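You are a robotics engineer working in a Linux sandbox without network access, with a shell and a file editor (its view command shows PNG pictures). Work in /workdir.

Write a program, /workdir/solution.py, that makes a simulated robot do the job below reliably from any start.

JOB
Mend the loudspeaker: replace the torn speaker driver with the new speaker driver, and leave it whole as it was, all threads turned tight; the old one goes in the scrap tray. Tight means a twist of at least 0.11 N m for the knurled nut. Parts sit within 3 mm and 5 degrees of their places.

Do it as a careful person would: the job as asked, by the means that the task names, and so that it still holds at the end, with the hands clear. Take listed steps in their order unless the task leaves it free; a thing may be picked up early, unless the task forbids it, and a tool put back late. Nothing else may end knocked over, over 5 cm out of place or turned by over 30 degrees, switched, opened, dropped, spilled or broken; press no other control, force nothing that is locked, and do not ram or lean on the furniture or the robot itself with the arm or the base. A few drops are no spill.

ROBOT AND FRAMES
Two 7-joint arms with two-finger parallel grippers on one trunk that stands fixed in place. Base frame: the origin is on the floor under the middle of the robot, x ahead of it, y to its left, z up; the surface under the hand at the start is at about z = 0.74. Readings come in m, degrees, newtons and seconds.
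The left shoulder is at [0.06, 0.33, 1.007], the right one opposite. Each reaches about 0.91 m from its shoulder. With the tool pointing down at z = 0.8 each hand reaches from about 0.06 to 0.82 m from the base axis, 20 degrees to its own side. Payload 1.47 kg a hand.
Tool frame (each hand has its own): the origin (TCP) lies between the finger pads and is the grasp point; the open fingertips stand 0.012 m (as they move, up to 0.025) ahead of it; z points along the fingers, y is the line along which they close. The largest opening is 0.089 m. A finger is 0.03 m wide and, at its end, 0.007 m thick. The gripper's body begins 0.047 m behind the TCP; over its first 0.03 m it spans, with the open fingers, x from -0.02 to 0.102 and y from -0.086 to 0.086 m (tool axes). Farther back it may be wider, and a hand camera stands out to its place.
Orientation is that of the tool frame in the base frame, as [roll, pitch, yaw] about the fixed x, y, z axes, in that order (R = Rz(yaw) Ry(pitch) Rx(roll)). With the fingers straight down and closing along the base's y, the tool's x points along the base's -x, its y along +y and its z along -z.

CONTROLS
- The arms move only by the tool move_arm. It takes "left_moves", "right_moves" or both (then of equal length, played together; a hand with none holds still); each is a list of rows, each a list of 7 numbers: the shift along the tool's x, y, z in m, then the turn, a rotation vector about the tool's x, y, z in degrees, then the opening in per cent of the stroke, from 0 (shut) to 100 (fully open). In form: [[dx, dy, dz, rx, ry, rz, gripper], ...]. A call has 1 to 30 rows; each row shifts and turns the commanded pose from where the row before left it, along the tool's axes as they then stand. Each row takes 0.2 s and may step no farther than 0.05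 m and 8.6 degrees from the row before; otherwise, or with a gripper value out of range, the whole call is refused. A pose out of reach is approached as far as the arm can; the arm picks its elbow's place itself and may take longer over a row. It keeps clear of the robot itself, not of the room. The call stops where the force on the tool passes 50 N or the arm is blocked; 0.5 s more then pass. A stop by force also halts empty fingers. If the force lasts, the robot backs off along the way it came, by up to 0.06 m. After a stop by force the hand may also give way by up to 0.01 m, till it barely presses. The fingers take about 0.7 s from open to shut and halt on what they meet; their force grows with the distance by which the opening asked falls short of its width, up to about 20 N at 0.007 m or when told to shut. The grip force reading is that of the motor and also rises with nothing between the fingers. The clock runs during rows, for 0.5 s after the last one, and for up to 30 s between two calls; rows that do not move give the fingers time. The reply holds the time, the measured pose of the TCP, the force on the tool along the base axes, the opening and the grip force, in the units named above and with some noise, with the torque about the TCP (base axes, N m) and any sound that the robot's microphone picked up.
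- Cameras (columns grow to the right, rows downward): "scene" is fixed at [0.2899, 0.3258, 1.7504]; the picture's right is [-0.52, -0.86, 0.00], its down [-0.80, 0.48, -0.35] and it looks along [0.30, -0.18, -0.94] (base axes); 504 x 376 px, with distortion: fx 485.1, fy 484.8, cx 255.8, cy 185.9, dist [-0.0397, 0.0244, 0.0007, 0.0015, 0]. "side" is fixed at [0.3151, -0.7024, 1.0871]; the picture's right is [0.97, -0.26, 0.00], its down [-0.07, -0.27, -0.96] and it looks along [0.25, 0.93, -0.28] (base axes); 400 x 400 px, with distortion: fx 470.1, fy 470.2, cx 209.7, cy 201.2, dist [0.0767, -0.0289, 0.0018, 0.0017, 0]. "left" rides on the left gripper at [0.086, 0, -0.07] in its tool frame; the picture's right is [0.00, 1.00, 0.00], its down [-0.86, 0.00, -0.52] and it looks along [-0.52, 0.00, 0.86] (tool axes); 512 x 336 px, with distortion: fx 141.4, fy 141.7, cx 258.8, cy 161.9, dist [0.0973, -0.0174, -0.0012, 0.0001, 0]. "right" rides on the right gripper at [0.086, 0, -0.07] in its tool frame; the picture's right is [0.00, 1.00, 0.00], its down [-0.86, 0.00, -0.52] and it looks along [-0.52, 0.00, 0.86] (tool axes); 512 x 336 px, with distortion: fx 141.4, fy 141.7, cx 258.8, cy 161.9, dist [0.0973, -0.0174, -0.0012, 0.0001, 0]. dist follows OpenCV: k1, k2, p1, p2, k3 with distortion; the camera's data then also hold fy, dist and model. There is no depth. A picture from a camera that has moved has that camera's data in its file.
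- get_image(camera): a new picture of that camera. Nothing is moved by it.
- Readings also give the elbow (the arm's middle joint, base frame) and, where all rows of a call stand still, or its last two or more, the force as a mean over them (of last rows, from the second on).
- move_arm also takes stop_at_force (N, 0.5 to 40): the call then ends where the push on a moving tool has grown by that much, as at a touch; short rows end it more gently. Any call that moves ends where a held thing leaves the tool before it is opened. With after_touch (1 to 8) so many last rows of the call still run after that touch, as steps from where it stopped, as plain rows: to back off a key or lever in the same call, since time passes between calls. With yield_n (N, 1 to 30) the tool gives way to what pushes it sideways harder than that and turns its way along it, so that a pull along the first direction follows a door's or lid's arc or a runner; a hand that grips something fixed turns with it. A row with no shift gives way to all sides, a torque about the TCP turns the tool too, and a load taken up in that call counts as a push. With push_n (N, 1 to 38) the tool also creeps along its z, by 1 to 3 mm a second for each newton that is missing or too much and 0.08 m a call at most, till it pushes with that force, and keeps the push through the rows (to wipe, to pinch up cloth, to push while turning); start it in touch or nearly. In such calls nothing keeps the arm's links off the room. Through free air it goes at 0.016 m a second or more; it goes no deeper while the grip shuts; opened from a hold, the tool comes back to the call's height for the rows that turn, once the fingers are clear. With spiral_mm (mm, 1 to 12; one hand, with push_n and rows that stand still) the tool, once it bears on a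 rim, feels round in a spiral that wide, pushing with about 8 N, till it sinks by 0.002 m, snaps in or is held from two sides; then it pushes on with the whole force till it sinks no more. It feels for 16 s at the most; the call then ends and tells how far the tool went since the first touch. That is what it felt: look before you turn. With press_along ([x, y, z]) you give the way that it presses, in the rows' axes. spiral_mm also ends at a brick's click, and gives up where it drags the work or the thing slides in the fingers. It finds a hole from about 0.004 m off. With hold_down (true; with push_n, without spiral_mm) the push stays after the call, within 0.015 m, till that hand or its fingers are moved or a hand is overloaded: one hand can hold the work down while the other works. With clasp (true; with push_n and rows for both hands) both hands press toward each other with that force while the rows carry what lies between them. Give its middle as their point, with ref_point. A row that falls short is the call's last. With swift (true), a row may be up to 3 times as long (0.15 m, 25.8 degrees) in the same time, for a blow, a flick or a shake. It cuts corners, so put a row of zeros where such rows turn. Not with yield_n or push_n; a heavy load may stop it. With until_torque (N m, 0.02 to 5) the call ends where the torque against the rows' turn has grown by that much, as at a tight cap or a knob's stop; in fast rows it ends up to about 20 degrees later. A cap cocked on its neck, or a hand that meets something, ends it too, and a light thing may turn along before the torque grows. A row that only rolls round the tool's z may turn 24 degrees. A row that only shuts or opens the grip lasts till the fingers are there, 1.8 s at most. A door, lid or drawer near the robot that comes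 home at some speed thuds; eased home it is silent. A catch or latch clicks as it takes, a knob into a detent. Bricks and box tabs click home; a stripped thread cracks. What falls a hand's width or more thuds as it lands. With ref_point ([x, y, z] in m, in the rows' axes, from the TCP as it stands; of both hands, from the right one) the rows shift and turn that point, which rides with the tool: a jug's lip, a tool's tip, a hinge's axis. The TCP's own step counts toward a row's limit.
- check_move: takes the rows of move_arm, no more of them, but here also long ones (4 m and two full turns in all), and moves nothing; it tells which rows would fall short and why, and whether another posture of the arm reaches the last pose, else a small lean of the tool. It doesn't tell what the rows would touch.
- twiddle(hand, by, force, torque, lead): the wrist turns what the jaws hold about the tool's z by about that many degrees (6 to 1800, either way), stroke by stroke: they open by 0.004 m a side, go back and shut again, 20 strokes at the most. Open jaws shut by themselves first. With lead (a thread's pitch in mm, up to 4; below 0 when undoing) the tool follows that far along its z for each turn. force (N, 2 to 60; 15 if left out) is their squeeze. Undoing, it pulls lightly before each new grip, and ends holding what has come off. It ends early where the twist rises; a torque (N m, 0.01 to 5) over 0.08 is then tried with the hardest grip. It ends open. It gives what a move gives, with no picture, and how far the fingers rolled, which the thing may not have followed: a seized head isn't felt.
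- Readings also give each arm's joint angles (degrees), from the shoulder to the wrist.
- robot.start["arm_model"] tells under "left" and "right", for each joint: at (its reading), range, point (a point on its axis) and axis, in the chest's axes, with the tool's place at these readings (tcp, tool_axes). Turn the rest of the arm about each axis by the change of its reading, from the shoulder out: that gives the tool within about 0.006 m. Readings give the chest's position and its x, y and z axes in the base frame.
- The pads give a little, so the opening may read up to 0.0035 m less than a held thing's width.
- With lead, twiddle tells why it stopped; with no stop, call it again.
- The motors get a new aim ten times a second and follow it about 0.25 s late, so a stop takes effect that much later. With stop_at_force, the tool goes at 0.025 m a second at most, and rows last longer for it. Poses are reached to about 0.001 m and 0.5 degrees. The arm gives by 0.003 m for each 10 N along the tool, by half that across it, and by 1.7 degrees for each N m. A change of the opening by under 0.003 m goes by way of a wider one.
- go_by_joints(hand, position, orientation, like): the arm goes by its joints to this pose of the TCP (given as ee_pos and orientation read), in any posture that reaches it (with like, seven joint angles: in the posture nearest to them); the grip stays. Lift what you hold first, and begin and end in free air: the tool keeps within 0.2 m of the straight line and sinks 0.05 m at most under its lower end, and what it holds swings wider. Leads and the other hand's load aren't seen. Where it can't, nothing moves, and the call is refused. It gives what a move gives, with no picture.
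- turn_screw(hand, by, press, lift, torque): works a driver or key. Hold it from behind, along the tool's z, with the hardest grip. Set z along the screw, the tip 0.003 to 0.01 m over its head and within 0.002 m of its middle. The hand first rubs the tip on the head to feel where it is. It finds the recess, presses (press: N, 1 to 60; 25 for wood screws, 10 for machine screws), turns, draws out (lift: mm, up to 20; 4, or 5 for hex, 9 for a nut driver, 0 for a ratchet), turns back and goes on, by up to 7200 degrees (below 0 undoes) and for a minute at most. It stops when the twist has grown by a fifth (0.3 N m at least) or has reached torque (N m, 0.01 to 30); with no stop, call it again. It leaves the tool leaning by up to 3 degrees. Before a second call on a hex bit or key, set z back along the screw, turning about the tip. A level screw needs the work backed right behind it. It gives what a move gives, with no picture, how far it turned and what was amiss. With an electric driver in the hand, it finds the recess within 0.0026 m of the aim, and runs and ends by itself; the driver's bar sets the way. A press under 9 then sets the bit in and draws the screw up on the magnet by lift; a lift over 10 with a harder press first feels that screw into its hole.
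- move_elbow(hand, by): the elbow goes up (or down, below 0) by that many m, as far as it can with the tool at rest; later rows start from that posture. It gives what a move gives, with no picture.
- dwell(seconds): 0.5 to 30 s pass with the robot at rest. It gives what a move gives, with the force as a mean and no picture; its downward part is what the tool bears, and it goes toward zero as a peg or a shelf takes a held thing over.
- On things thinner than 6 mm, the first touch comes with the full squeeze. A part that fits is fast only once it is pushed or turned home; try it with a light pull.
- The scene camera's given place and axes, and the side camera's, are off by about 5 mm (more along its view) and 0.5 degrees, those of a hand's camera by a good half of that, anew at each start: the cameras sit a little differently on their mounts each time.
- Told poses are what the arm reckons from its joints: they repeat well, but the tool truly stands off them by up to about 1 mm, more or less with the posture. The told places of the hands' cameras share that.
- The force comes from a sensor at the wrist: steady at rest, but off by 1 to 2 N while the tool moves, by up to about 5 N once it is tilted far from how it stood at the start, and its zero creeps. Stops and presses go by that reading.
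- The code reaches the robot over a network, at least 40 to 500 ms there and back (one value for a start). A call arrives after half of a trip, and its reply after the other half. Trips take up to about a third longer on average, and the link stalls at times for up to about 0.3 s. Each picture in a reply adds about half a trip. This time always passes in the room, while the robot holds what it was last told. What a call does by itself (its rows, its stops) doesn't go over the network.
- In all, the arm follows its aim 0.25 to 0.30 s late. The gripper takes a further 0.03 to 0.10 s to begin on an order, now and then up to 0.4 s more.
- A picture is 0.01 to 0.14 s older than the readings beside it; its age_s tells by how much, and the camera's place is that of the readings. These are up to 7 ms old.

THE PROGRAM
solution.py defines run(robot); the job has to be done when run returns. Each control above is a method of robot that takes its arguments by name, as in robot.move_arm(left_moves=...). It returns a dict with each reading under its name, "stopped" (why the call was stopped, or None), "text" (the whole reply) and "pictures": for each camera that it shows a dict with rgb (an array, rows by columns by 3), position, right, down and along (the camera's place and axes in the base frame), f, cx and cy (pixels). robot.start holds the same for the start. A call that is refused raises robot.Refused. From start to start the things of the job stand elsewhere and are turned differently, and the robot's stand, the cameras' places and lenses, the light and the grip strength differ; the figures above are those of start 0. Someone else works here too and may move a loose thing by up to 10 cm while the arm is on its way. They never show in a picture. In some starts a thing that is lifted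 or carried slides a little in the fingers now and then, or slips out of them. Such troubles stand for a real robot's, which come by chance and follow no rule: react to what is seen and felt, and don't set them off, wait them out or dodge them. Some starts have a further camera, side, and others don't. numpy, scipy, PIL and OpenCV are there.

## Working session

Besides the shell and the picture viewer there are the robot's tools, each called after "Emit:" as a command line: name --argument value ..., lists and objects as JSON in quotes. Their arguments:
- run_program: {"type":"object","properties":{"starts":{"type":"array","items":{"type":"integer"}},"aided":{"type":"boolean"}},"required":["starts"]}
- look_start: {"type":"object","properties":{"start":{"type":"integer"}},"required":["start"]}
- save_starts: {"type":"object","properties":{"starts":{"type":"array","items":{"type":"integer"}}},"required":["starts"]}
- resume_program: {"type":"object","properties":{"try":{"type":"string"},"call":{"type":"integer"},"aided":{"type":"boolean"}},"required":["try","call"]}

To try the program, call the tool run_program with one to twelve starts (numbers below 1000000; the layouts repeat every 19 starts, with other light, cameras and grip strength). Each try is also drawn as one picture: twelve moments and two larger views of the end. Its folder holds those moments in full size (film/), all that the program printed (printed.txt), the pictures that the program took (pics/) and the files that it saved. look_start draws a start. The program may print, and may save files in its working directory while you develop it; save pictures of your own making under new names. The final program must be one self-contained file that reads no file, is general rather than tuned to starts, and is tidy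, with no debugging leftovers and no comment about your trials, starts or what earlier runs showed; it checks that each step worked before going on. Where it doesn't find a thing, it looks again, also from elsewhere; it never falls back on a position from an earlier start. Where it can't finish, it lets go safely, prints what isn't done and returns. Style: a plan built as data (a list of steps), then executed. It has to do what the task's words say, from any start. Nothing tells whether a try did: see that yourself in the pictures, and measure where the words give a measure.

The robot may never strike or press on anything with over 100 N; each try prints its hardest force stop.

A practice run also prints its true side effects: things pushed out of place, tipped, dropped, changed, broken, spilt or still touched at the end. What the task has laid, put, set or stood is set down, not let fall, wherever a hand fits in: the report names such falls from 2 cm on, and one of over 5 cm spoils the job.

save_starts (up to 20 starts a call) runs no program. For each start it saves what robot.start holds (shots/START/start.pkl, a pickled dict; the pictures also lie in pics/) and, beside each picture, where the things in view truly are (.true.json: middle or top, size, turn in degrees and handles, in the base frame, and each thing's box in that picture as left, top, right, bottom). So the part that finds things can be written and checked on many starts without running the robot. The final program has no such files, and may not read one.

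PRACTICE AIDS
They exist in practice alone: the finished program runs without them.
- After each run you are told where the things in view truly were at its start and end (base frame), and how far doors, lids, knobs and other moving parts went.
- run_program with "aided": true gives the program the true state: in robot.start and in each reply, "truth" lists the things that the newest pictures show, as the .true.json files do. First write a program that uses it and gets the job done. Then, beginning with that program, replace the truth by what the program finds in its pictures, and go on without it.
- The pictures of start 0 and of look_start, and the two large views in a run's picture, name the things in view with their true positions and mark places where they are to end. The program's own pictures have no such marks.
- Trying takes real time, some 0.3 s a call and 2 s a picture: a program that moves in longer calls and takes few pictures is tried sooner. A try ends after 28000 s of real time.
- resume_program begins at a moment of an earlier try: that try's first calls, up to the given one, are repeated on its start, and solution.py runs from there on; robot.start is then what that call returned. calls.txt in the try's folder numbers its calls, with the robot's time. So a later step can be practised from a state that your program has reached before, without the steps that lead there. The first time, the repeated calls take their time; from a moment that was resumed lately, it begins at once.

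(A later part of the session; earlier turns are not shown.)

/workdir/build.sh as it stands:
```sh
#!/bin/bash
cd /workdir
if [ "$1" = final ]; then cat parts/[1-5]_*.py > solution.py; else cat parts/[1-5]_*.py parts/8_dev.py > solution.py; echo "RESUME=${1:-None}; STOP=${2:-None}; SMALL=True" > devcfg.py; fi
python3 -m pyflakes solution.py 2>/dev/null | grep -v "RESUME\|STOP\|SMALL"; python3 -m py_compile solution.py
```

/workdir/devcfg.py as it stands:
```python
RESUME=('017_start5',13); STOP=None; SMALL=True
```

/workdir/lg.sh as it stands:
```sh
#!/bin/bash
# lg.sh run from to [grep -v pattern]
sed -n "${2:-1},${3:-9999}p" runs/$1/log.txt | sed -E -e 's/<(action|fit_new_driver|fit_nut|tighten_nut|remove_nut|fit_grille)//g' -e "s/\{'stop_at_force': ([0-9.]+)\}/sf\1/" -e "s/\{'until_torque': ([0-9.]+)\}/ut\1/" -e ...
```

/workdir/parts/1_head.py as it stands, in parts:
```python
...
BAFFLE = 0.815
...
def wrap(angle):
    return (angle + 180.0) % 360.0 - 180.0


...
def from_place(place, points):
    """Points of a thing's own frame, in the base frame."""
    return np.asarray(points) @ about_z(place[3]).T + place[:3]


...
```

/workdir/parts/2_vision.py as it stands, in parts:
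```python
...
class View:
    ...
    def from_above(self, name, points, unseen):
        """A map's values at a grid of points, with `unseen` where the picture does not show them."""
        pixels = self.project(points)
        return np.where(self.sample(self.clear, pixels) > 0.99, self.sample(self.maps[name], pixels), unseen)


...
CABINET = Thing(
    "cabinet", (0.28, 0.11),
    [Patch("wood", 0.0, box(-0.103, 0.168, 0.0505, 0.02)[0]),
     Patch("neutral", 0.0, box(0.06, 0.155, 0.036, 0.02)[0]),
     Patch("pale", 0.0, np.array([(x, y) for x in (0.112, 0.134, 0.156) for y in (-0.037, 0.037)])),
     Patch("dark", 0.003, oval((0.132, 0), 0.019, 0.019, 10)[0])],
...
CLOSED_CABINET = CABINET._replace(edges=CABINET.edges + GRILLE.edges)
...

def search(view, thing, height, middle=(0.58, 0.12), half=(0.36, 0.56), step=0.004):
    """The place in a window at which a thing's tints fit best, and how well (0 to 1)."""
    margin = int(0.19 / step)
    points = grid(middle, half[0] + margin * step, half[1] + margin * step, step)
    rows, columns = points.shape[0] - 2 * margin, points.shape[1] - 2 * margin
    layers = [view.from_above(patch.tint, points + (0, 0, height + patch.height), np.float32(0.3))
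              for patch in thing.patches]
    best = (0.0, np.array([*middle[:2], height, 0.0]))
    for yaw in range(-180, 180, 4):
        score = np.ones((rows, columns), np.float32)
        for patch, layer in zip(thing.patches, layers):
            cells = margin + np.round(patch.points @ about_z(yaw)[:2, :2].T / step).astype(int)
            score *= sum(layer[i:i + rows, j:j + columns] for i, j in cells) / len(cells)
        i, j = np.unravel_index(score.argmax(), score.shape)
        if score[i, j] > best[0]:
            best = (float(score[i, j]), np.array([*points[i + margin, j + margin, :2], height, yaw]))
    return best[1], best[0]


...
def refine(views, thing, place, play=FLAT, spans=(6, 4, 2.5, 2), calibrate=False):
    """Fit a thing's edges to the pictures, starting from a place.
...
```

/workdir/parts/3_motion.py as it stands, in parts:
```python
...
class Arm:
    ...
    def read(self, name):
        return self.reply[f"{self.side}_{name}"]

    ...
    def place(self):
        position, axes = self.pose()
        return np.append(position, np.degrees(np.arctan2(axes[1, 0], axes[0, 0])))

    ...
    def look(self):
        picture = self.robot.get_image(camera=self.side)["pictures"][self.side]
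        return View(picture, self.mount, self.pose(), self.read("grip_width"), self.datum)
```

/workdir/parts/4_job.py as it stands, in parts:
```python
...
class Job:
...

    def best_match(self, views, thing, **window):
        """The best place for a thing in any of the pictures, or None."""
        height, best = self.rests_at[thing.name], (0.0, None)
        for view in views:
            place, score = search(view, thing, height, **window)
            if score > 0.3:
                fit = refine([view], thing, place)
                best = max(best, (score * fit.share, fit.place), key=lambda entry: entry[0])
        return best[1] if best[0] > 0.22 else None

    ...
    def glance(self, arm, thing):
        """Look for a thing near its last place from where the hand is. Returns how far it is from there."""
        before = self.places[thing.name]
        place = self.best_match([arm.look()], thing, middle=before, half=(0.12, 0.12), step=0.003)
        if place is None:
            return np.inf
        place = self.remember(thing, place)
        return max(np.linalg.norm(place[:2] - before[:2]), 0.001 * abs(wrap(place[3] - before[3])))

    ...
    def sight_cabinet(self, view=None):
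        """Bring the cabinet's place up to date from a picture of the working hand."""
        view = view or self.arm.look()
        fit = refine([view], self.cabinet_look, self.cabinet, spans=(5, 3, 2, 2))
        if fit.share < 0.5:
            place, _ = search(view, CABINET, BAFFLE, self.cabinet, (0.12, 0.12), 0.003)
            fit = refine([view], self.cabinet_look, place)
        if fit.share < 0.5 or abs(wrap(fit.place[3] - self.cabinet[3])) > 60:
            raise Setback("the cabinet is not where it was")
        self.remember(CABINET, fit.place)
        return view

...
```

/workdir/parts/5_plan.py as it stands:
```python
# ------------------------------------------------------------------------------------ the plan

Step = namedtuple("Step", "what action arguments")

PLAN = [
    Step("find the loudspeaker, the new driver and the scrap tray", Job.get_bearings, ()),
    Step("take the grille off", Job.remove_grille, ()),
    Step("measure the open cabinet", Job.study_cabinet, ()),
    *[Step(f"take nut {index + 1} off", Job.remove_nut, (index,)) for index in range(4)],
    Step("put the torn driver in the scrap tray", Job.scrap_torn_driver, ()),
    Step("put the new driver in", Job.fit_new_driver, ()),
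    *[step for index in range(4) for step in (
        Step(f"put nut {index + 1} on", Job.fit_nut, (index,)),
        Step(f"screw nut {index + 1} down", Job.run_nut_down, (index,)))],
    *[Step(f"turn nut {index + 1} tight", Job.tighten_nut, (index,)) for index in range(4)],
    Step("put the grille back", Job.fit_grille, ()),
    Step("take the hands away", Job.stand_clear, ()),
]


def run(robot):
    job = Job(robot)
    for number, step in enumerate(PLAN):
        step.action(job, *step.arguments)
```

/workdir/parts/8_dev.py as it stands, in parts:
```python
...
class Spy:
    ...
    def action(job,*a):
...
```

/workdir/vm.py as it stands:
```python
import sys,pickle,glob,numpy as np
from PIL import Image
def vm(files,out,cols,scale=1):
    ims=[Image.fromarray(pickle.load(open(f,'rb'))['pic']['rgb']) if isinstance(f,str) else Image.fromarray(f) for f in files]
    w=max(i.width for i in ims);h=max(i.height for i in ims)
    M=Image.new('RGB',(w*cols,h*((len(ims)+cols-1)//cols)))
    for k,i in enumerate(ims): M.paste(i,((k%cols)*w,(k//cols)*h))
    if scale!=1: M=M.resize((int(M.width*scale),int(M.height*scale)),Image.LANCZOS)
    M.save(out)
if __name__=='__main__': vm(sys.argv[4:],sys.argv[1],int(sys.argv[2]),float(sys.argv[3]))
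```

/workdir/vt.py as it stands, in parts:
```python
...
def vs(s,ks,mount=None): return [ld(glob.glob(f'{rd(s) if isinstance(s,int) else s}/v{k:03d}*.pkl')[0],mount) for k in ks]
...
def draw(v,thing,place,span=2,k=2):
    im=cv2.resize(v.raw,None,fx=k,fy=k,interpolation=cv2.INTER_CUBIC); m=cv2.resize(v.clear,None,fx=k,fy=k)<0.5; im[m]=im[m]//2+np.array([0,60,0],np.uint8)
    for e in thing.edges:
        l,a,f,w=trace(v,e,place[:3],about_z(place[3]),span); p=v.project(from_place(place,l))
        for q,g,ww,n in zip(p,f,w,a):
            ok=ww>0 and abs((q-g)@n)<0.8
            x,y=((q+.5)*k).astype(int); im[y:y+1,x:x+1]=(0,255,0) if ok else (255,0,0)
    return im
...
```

```bash
cd /workdir && ./lg.sh 018_start5 1 400 "rise<hover\|glide<hover\|load<\|turn_nut<<genexpr" | awk '/===== 17/,/===== 18/ {print} /===== 21/,/xxx/ {print}'; grep -c . runs/018_start5/log.txt
```

```text
===== 17 turn nut 1 tight after call 509
510 1125.3 l fingers<straddle_nut [0.62,0.2789,0.881] [103.6] F [-0.19,-0.01,0.09] w 0.0223 0.0 
516 1133.3 l travel<hover<over_cabinet [0.5951,0.1589,0.886] [126.3] F [-0.3,0.0,0.2] w 0.0223 0.0 
517 PIC 5 left sight_cabinet<over_cabinet<straddle_nut
 refine cabinet [ 0.591 0.2232 0.815 -101.9626] tilt 0.0 share 0.96 n 275
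518 1135.1 l glide<straddle_nut [0.5947,0.1594,0.8708] [126.3] F [-0.1,-0.2,0.1] w 0.0223 0.0 
519 1137.3 l lower<straddle_nut sf3.0 [0.5949,0.1595,0.8546] [126.3] F [-0.2,-0.1,0.3] w 0.0223 0.1 
520 1139.0 l turn_nut [0.5933,0.1584,0.8544] [126.2] F [-1.86,-0.65,0.59] w 0.0139 27.5 
521 1143.5 l turn_nut [0.5946,0.1577,0.8546] [-8.8] F [-0.6,-3.5,0.5] w 0.0139 28.0 
522 1146.8 l turn_nut [0.5938,0.1583,0.8543] [126.3] F [-3.1,-1.4,0.8] w 0.0139 27.8 
523 1150.1 l turn_nut ut0.13 [0.5939,0.1594,0.8545] [94.8] F [-1.6,-0.5,0.4] w 0.0133 27.7 row 10 the torque grew by the amount asked 
524 1151.4 l fingers<release_nut [0.594,0.1594,0.8546] [94.8] F [-0.47,-0.12,0.21] w 0.0223 0.2 
525 1152.5 l rise<release_nut [0.5937,0.1593,0.8802] [94.8] F [-0.2,0.1,0.3] w 0.0223 0.0 
===== 18 turn nut 2 tight after call 525
===== 21 put the grille back after call 572
576 1236.7 l travel<hover<over_cabinet [0.5917,0.2226,0.8855] [77.9] F [-0.2,-0.2,0.2] w 0.0223 0.0 
577 PIC 9 left sight_cabinet<over_cabinet
 refine cabinet [ 0.5913 0.2232 0.815 -102.081 ] tilt 0.0 share 0.93 n 213
578 1239.0 l fingers<take [0.5916,0.2224,0.8855] [77.8] F [-0.33,-0.19,0.29] w 0.0831 0.1 
582 PIC 10 left glance<spot<take
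 search grille [ 0.416 0.26 0.74 -100. ] 0.83
 refine grille [ 0.4111 0.2575 0.74 -99.901 ] tilt 0.0 share 1.00 n 164
585 1252.3 l travel<hover<take [0.4113,0.2569,0.8157] [80.0] F [-0.3,-0.2,0.4] w 0.0831 0.0 
586 PIC 11 left glance<take
 search grille [ 0.4141 0.2605 0.74 -100. ] 0.70
 refine grille [ 0.4114 0.2595 0.74 -99.8589] tilt 0.0 share 1.00 n 164
587 1254.0 l glide<take [0.4117,0.2591,0.8019] [80.0] F [-0.3,-0.1,0.4] w 0.0831 0.1 
588 1256.6 l lower<take sf4.0 [0.4116,0.2592,0.7664] [80.0] F [-0.5,-0.1,0.5] w 0.0831 0.1 
589 1258.7 l fingers<take [0.4119,0.2594,0.7666] [80.1] F [-0.48,0.02,0.67] w 0.0589 28.2 
590 1260.4 l rise<take [0.4119,0.2595,0.7823] [80.0] F [-0.3,-0.1,-0.1] w 0.0589 27.8 
591 1262.1 l rise<carry<carry_to_cabinet [0.4111,0.2598,0.9112] [80.0] F [-0.2,-0.3,-0.2] w 0.0589 28.3 
593 PIC 12 left sight_held<carry_to_cabinet
 refine grille [ 0.4856 0.2459 0.884 -101.9398] tilt 0.4 share 0.91 n 77
 refine cabinet [ 0.5915 0.2226 0.815 -101.7192] tilt 0.0 share 0.99 n 169
596 1268.9 l travel<hover<carry [0.5919,0.2231,0.9109] [78.4] F [-0.2,0.0,-0.3] w 0.0589 27.5 
597 PIC 13 left sight_held
 refine grille [ 0.5926 0.223 0.8858 -101.8335] tilt 0.2 share 0.71 n 57
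598 1271.5 l glide<bring_over_seat [0.5905,0.2228,0.8679] [78.4] F [-0.4,-0.1,-0.4] w 0.0589 27.8 
599 1274.1 l lower sf3.0 [0.5905,0.2231,0.8468] [78.4] F [-0.3,-0.2,-0.1] w 0.0589 27.4 
600 1275.7 l lower sf6.0 [0.5907,0.2234,0.8419] [78.2] F [-0.5,0.3,-3.2] w 0.0589 27.7 row 4 TOUCH ['heard: snap']
601 1277.6 l fingers<let_go [0.5908,0.2233,0.8421] [78.2] F [-0.57,0.16,0.16] w 0.0753 0.0 
602 1278.9 l rise<let_go [0.5906,0.2221,0.8944] [78.8] F [-0.2,-0.1,0.0] w 0.0753 0.1 
===== 22 take the hands away after call 602
603 1280.8 l rise<rest<stand_clear [0.5914,0.2229,1.0336] [78.7] F [-0.4,0.0,0.4] w 0.0753 0.0 
604 1284.6 l travel<rest<stand_clear [0.2499,0.5496,1.0811] [0.0] F [0.0,0.1,0.3] w 0.0753 0.1 
217
```

View /workdir/runs/018_start5/film.png

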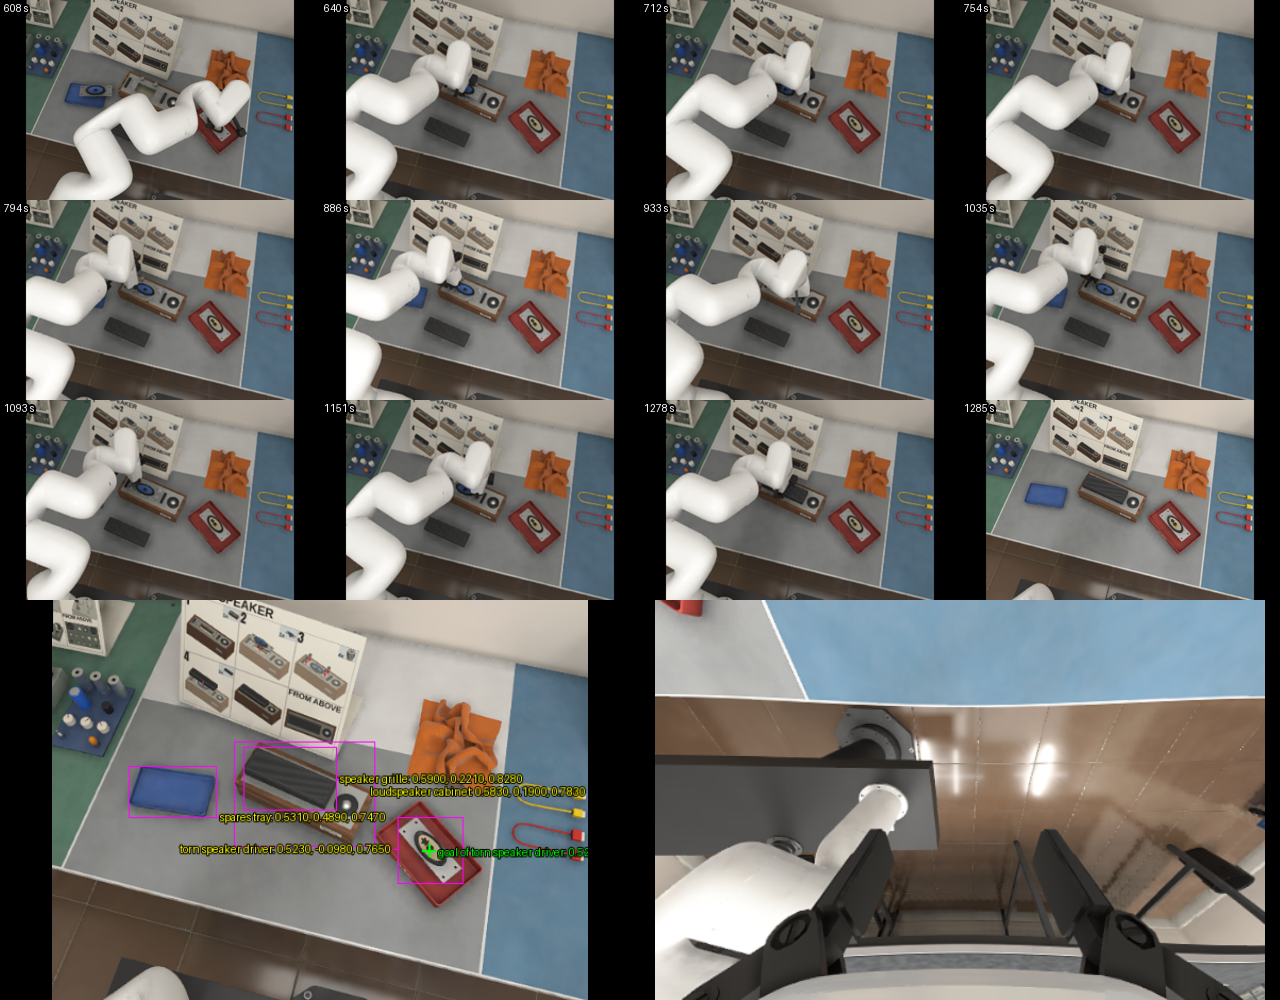

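```bash
cd /workdir && python3 - <<'E'
s=open('parts/5_plan.py').read()
s=s[:s.index("def run(robot)")]+'''def run(robot):
    job = Job(robot)
    for number, step in enumerate(PLAN):
        try:
            step.action(job, *step.arguments)
        except (Setback, robot.Refused) as trouble:
            print(f"Could not {step.what}: {trouble}.")
            job.arm.look()
            job.robot.get_image(camera="scene")
            return
'''
open('parts/5_plan.py','w').write(s)
E
./build.sh
```

```text
(no output)
```

Emit:
run_program --starts '[0,1,2,3,4,6,7,8,9,10]' --aided true

```text
start 0: the program ran to its end; ended at 178 s after 93 calls; force stops 0; side effects: none; picture: runs/019_start0/film.png
truly, at the start (base frame, m): loudspeaker cabinet middle [0.588, 0.153, 0.783], turned -124.0 degrees; new speaker driver middle [0.548, 0.477, 0.765], turned 170.0 degrees; speaker grille middle [0.606, 0.18, 0.828], turned -124.0 degrees; speaker scrap top [0.593, -0.145, 0.744], turned -104.0 degrees; spares tray middle [0.562, 0.416, 0.747], turned -80.0 degrees; scrap tray middle [0.593, -0.145, 0.754], turned -104.0 degrees
truly, at the end (base frame, m): loudspeaker cabinet middle [0.588, 0.153, 0.783], turned -124.0 degrees; new speaker driver middle [0.548, 0.477, 0.765], turned 170.0 degrees; speaker grille middle [0.606, 0.18, 0.828], turned -124.0 degrees; speaker scrap top [0.593, -0.145, 0.744], turned -104.0 degrees
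Could not find the loudspeaker, the new driver and the scrap tray: the cabinet is not where it was seen.

start 1: the program ran to its end; ended at 117 s after 62 calls; force stops 0; side effects: none; picture: runs/019_start1/film.png
truly, at the start (base frame, m): loudspeaker cabinet middle [0.717, 0.173, 0.783], turned -94.0 degrees; new speaker driver middle [0.497, 0.45, 0.761], turned 15.0 degrees; speaker grille middle [0.719, 0.205, 0.828], turned -94.0 degrees; speaker scrap top [0.597, -0.167, 0.744], turned -69.0 degrees; scrap tray middle [0.597, -0.167, 0.754], turned -69.0 degrees
truly, at the end (base frame, m): loudspeaker cabinet middle [0.717, 0.173, 0.783], turned -94.0 degrees; new speaker driver middle [0.497, 0.45, 0.761], turned 15.0 degrees; speaker grille middle [0.719, 0.205, 0.828], turned -94.0 degrees; speaker scrap top [0.597, -0.167, 0.744], turned -69.0 degrees
Could not find the loudspeaker, the new driver and the scrap tray: the cabinet is not where it was seen.

start 2: the program ran to its end; ended at 60 s after 38 calls; force stops 0; side effects: none; picture: runs/019_start2/film.png
truly, at the start (base frame, m): loudspeaker cabinet middle [0.528, 0.06, 0.783], turned -104.0 degrees; new speaker driver middle [0.719, 0.27, 0.761], turned 33.0 degrees; speaker grille middle [0.535, 0.091, 0.828], turned -104.0 degrees; speaker scrap top [0.614, -0.221, 0.744], turned -102.0 degrees; scrap tray middle [0.614, -0.221, 0.754], turned -102.0 degrees; spares tray middle [0.589, 0.387, 0.747], turned -125.0 degrees
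truly, at the end (base frame, m): loudspeaker cabinet middle [0.528, 0.06, 0.783], turned -104.0 degrees; new speaker driver middle [0.719, 0.27, 0.761], turned 33.0 degrees; speaker grille middle [0.535, 0.091, 0.828], turned -104.0 degrees; speaker scrap top [0.614, -0.221, 0.744], turned -102.0 degrees; scrap tray middle [0.614, -0.221, 0.754], turned -102.0 degrees; spares tray middle [0.589, 0.387, 0.747], turned -125.0 degrees; loudspeaker leaflet middle [0.926, 0.128, 0.873], turned -88.0 degrees
Could not find the loudspeaker, the new driver and the scrap tray: the cabinet is not where it was seen.

start 3: the program ran to its end; ended at 63 s after 38 calls; force stops 0; side effects: none; picture: runs/019_start3/film.png
truly, at the start (base frame, m): loudspeaker cabinet middle [0.616, 0.158, 0.783], turned -132.0 degrees; new speaker driver middle [0.771, 0.427, 0.761], turned 99.0 degrees; speaker grille middle [0.638, 0.182, 0.828], turned -132.0 degrees; speaker scrap top [0.617, -0.114, 0.744], turned -107.0 degrees; scrap tray middle [0.617, -0.114, 0.754], turned -107.0 degrees; spares tray middle [0.613, 0.468, 0.747], turned -96.0 degrees
truly, at the end (base frame, m): loudspeaker cabinet middle [0.616, 0.158, 0.783], turned -132.0 degrees; new speaker driver middle [0.771, 0.427, 0.761], turned 99.0 degrees; speaker grille middle [0.638, 0.182, 0.828], turned -132.0 degrees; speaker scrap top [0.617, -0.114, 0.744], turned -107.0 degrees; loudspeaker leaflet middle [0.947, 0.24, 0.873], turned -86.0 degrees; spares tray middle [0.613, 0.468, 0.747], turned -96.0 degrees; scrap tray middle [0.617, -0.114, 0.754], turned -107.0 degrees
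Could not find the loudspeaker, the new driver and the scrap tray: the cabinet is not where it was seen.

start 4: the program ran to its end; ended at 149 s after 89 calls; force stops 0; side effects: none; picture: runs/019_start4/film.png
truly, at the start (base frame, m): loudspeaker cabinet middle [0.465, 0.17, 0.783], turned -112.0 degrees; new speaker driver middle [0.486, 0.511, 0.761], turned -107.0 degrees; speaker grille middle [0.477, 0.199, 0.828], turned -112.0 degrees; speaker scrap top [0.558, -0.128, 0.744], turned -84.0 degrees; spares tray middle [0.617, 0.431, 0.747], turned -84.0 degrees; scrap tray middle [0.558, -0.128, 0.754], turned -84.0 degrees; pilot bulb middle [0.6, 0.66, 0.765], turned -90.0 degrees
truly, at the end (base frame, m): loudspeaker cabinet middle [0.465, 0.17, 0.783], turned -112.0 degrees; new speaker driver middle [0.486, 0.511, 0.761], turned -107.0 degrees; speaker grille middle [0.477, 0.199, 0.828], turned -112.0 degrees; speaker scrap top [0.558, -0.128, 0.744], turned -84.0 degrees
Could not find the loudspeaker, the new driver and the scrap tray: the cabinet is not where it was seen.

start 6: the program ran to its end; ended at 169 s after 93 calls; force stops 0; side effects: none; picture: runs/019_start6/film.png
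truly, at the start (base frame, m): loudspeaker cabinet middle [0.659, 0.136, 0.783], turned -131.0 degrees; new speaker driver middle [0.633, 0.494, 0.765], turned -83.0 degrees; speaker grille middle [0.681, 0.16, 0.828], turned -131.0 degrees; speaker scrap top [0.693, -0.163, 0.744], turned -99.0 degrees; scrap tray middle [0.693, -0.163, 0.754], turned -99.0 degrees
truly, at the end (base frame, m): loudspeaker cabinet middle [0.659, 0.136, 0.783], turned -131.0 degrees; new speaker driver middle [0.633, 0.494, 0.765], turned -83.0 degrees; speaker grille middle [0.681, 0.16, 0.828], turned -131.0 degrees; speaker scrap top [0.693, -0.163, 0.744], turned -99.0 degrees
Could not find the loudspeaker, the new driver and the scrap tray: the cabinet is not where it was seen.

start 7: the program ran to its end; ended at 62 s after 38 calls; force stops 0; side effects: none; picture: runs/019_start7/film.png
truly, at the start (base frame, m): loudspeaker cabinet middle [0.55, 0.23, 0.783], turned -120.0 degrees; new speaker driver middle [0.753, 0.416, 0.761], turned 136.0 degrees; speaker grille middle [0.566, 0.257, 0.828], turned -120.0 degrees; speaker scrap top [0.698, -0.047, 0.744], turned -87.0 degrees; scrap tray middle [0.698, -0.047, 0.754], turned -87.0 degrees; spares tray middle [0.661, 0.521, 0.747], turned -106.0 degrees
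truly, at the end (base frame, m): loudspeaker cabinet middle [0.55, 0.23, 0.783], turned -120.0 degrees; new speaker driver middle [0.753, 0.416, 0.761], turned 136.0 degrees; speaker grille middle [0.566, 0.257, 0.828], turned -120.0 degrees; speaker scrap top [0.698, -0.047, 0.744], turned -87.0 degrees
Could not find the loudspeaker, the new driver and the scrap tray: the cabinet is not where it was seen.

start 8: the program ran to its end; ended at 33 s after 26 calls; force stops 0; side effects: none; picture: runs/019_start8/film.png
truly, at the start (base frame, m): loudspeaker cabinet middle [0.587, 0.216, 0.783], turned -63.0 degrees; new speaker driver middle [0.587, 0.535, 0.765], turned -75.0 degrees; speaker grille middle [0.572, 0.244, 0.828], turned -63.0 degrees; speaker scrap top [0.601, -0.059, 0.744], turned -89.0 degrees; scrap tray middle [0.601, -0.059, 0.754], turned -89.0 degrees; spares tray middle [0.621, 0.519, 0.747], turned -73.0 degrees
truly, at the end (base frame, m): loudspeaker cabinet middle [0.587, 0.216, 0.783], turned -63.0 degrees; new speaker driver middle [0.587, 0.535, 0.765], turned -75.0 degrees; speaker grille middle [0.572, 0.244, 0.828], turned -63.0 degrees; speaker scrap top [0.601, -0.059, 0.744], turned -89.0 degrees; spares tray middle [0.621, 0.519, 0.747], turned -73.0 degrees; scrap tray middle [0.601, -0.059, 0.754], turned -89.0 degrees; loudspeaker leaflet middle [0.961, 0.333, 0.873], turned -104.0 degrees
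Could not find the loudspeaker, the new driver and the scrap tray: the cabinet is not where it was seen.

start 9: the program ran to its end; ended at 46 s after 31 calls; force stops 0; side effects: none; picture: runs/019_start9/film.png
truly, at the start (base frame, m): loudspeaker cabinet middle [0.54, 0.08, 0.783], turned -110.0 degrees; new speaker driver middle [0.606, 0.436, 0.765], turned -80.0 degrees; speaker grille middle [0.551, 0.11, 0.828], turned -110.0 degrees; speaker scrap top [0.597, -0.245, 0.744], turned -92.0 degrees; scrap tray middle [0.597, -0.245, 0.754], turned -92.0 degrees; spares tray middle [0.597, 0.383, 0.747], turned -70.0 degrees
truly, at the end (base frame, m): loudspeaker cabinet middle [0.54, 0.08, 0.783], turned -110.0 degrees; new speaker driver middle [0.606, 0.436, 0.765], turned -80.0 degrees; speaker grille middle [0.551, 0.11, 0.828], turned -110.0 degrees; speaker scrap top [0.597, -0.245, 0.744], turned -92.0 degrees; loudspeaker leaflet middle [0.832, 0.184, 0.873], turned -84.0 degrees; spares tray middle [0.597, 0.383, 0.747], turned -70.0 degrees; pilot bulb middle [0.6, 0.56, 0.765], turned -90.0 degrees; control knob middle [0.645, 0.56, 0.756], turned -40.0 degrees; scrap tray middle [0.597, -0.245, 0.754], turned -92.0 degrees; screening can middle [0.75, 0.557, 0.778], turned -90.0 degrees; fuse cap middle [0.697, 0.57, 0.761], turned -90.0 degrees
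Could not find the loudspeaker, the new driver and the scrap tray: the cabinet is not where it was seen.

start 10: the program ran to its end; ended at 117 s after 68 calls; force stops 0; side effects: none; picture: runs/019_start10/film.png
truly, at the start (base frame, m): loudspeaker cabinet middle [0.628, 0.125, 0.783], turned -82.0 degrees; new speaker driver middle [0.486, 0.212, 0.761], turned -86.0 degrees; speaker grille middle [0.623, 0.157, 0.828], turned -82.0 degrees; speaker scrap top [0.574, -0.201, 0.744], turned -113.0 degrees; spares tray middle [0.567, 0.416, 0.747], turned -118.0 degrees; scrap tray middle [0.574, -0.201, 0.754], turned -113.0 degrees
truly, at the end (base frame, m): loudspeaker cabinet middle [0.628, 0.125, 0.783], turned -82.0 degrees; new speaker driver middle [0.486, 0.212, 0.761], turned -86.0 degrees; speaker grille middle [0.623, 0.157, 0.828], turned -82.0 degrees; speaker scrap top [0.574, -0.201, 0.744], turned -113.0 degrees
Could not find the loudspeaker, the new driver and the scrap tray: the cabinet is not where it was seen.
```

```bash
cd /workdir && ./lg.sh 019_start8 1 70 "rise<hover\|glide<hover\|travel" | grep -v "driver\|tray"
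```

```text
1 0.8 r rise<rest<survey [0.4558,-0.0785,1.0299] [-179.8] F [0.1,0.2,0.2] w 0.0888 0.1 
5 PIC 1 right survey<get_bearings
8 PIC 2 left survey<get_bearings
10 PIC 3 left survey<get_bearings
12 PIC 4 scene survey<get_bearings
 search cabinet [ 0.292 -0.272 0.815 -144. ] 0.16
 search cabinet [ 0.568 0.24 0.815 -60. ] 0.64
 refine cabinet [ 0.572 0.2446 0.815 -62.6705] tilt 0.0 share 0.80 n 198
 search cabinet [ 0.6 0.188 0.815 116. ] 0.41
 refine cabinet [ 0.6015 0.1858 0.815 117.2204] tilt 0.0 share 0.73 n 123
 search cabinet [ 0.572 0.236 0.815 -64. ] 0.98
 refine cabinet [ 0.5712 0.236 0.815 -62.9272] tilt 0.0 share 1.00 n 282
16 PIC 5 left glance<spot<get_bearings
 search cabinet [ 0.5862 0.209 0.815 116. ] 0.51
 refine cabinet [ 0.5826 0.2174 0.815 117.0949] tilt 0.0 share 0.51 n 143
18 PIC 6 left glance<spot<get_bearings
 search cabinet [ 0.5676 0.2474 0.815 -64. ] 0.69
 refine cabinet [ 0.5693 0.2432 0.815 -62.9258] tilt 0.0 share 0.69 n 173
20 PIC 7 left glance<spot<get_bearings
 search cabinet [ 0.5843 0.2102 0.815 116. ] 0.50
 refine cabinet [ 0.5832 0.2156 0.815 117.0495] tilt 0.0 share 0.49 n 138
22 PIC 8 left glance<spot<get_bearings
 search cabinet [ 0.5682 0.2456 0.815 -64. ] 0.72
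 refine cabinet [ 0.5693 0.2433 0.815 -62.936 ] tilt 0.0 share 0.76 n 213
24 PIC 9 left glance<spot<get_bearings
 search cabinet [ 0.5843 0.2103 0.815 116. ] 0.48
 refine cabinet [ 0.583 0.2158 0.815 117.0031] tilt 0.0 share 0.48 n 135
!!!!! Setback('the cabinet is not where it was seen')

25 PIC 10 left cabinet:[([0.587,0.216,0.783],-63.0,0)] new:[([0.587,0.535,0.765],-75.0,0)] grille:[([0.572,0.244,0.828],-63.0,0)]
26 PIC 11 scene cabinet:[([0.587,0.216,0.783],-63.0,0)] new:[([0.587,0.535,0.765],-75.0,0)] grille:[([0.572,0.244,0.828],-63.0,0)]
```

```bash
cd /workdir && python3 - <<'E'
s=open('parts/2_vision.py').read()
s=s.replace('''def search(view, thing, height, middle=(0.58, 0.12), half=(0.36, 0.56), step=0.004):
    """The place in a window at which a thing's tints fit best, and how well (0 to 1)."""
''','''def search(view, thing, height, near=None):
    """The place at which a thing's tints fit best, and how well (0 to 1): anywhere, or near a place."""
    if near is None:
        middle, half, step, yaws = (0.58, 0.12), (0.36, 0.56), 0.004, np.arange(-180, 180, 4)
    else:
        middle, half, step, yaws = near, (0.12, 0.12), 0.003, near[3] + np.arange(-88, 92, 4)
''').replace("    for yaw in range(-180, 180, 4):\n        score","    for yaw in yaws:\n        score")
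open('parts/2_vision.py','w').write(s)
s=open('parts/4_job.py').read()
s=s.replace("def best_match(self, views, thing, **window):","def best_match(self, views, thing, near=None):").replace("search(view, thing, height, **window)","search(view, thing, height, near)")
s=s.replace("self.best_match([arm.look()], thing, middle=before, half=(0.12, 0.12), step=0.003)","self.best_match([arm.look()], thing, before)")
s=s.replace("search(view, CABINET, BAFFLE, self.cabinet, (0.12, 0.12), 0.003)","search(view, CABINET, BAFFLE, self.cabinet)")
open('parts/4_job.py','w').write(s)
E
cat > t5.py <<'E'
from vt import *
for s in (0,1,2,3,4,6,7,8,9,10):
    r=f'runs/019_start{s}'
    for v in vs(r,[5,6]):
        t=v.truth['loudspeaker cabinet'][0]; p=np.array([*t['centre'][:2],BAFFLE,t['yaw']]); p[:3]=from_place(p,(-0.032,0,0))
        q,sc=search(v,CABINET,BAFFLE,p+(0.01,0.01,0,3)); f=refine([v],CABINET,q); g=refine([v],CLOSED_CABINET,q)
        print(s,v.d['side'],f'{sc:.2f}',1000*(q-p)[:2],f'{f.share:.2f}',1000*(f.place-p)[:2],f'{g.share:.2f}',1000*(g.place-p)[:2],round(wrap(g.place[3]-p[3]),1))
E
python3 t5.py
```

```text
0 left 0.43 [ 76. 118.] 0.31 [ 75.94 122.58] 0.33 [ 73.67 115.44] -0.5
0 right 0.48 [  7. -11.] 0.53 [ 0.82 -9.33] 0.53 [ 1.57 -9.29] -0.1
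1 left 0.40 [ 7. 37.] 0.60 [ 3.75 34.61] 0.62 [ 3.97 38.08] -0.0
1 left 0.26 [10. 85.] 0.56 [ 7.4  82.73] 0.52 [ 7.54 84.33] -0.1
2 left 0.46 [13. 52.] 0.52 [14.87 52.05] 0.55 [15.71 53.95] 0.2
2 left 0.82 [4. 1.] 0.91 [ 1.48 -0.99] 0.94 [ 1.83 -1.03] 0.3
3 left 0.43 [64. 64.] 0.49 [63.71 65.85] 0.50 [66.65 69.09] -0.3
3 left 0.55 [ 1. -8.] 0.77 [-1.39 -3.76] 0.67 [-1.28 -3.7 ] 0.1
4 left 0.46 [25. 61.] 0.28 [23.04 63.11] 0.37 [23.57 58.56] 0.2
4 right 0.44 [ 7. -5.] 0.64 [ 2.17 -3.75] 0.79 [ 2.32 -3.06] 0.4
6 left 0.44 [ 88. 100.] 0.27 [ 90.12 101.3 ] 0.33 [ 88.48 101.39] -0.0
6 right 0.47 [ 4. -5.] 0.76 [ 1.81 -1.27] 0.85 [ 2.58 -1.8 ] -0.3
7 left 0.50 [49. 82.] 0.54 [47.14 83.21] 0.56 [47.24 83.1 ] -0.2
7 left 0.57 [4. 4.] 0.89 [1.89 3.12] 0.83 [1.94 3.03] -0.3
8 left 0.42 [-29.  55.] 0.48 [-31.58  54.41] 0.54 [-31.36  54.55] -0.0
8 left 0.67 [-5.  1.] 0.68 [-3.14 -1.32] 0.75 [-2.98 -1.23] -0.0
9 left 0.51 [31. 61.] 0.59 [29.2  62.16] 0.58 [29.18 62.14] -0.3
9 left 0.34 [16. 52.] 0.51 [15.01 53.01] 0.55 [14.46 51.33] -0.4
10 left 0.45 [-11.  61.] 0.52 [-12.52  58.88] 0.54 [-12.34  58.17] -0.2
10 right 0.43 [7. 4.] 0.88 [7.42 4.14] 0.81 [7.54 5.25] -0.5
```

```bash
cd /workdir && cat > t6.py <<'E'
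from vt import *
ims=[]
for s in (8,0,1):
    v=vs(f'runs/019_start{s}',[5])[0]
    t=v.truth['loudspeaker cabinet'][0]; p=np.array([*t['centre'][:2],BAFFLE,t['yaw']]); p[:3]=from_place(p,(-0.032,0,0))
    ims.append(draw(v,CLOSED_CABINET,p,k=1)); ims.append((np.dstack([v.maps['wood'],v.maps['pale'],v.maps['dark']])*255).astype(np.uint8))
    print([round(float(v.from_above(q.tint,from_place(p,np.c_[q.points,np.full(len(q.points),q.height)])[None],0.3).mean()),2) for q in CABINET.patches])
vm(ims,'my/a.png',2,1)
E
python3 t6.py
```

```text
[0.72, 0.75, 0.77, 0.69]
[0.27, 0.94, 0.86, 0.0]
[0.73, 0.75, 0.77, 0.59]
```

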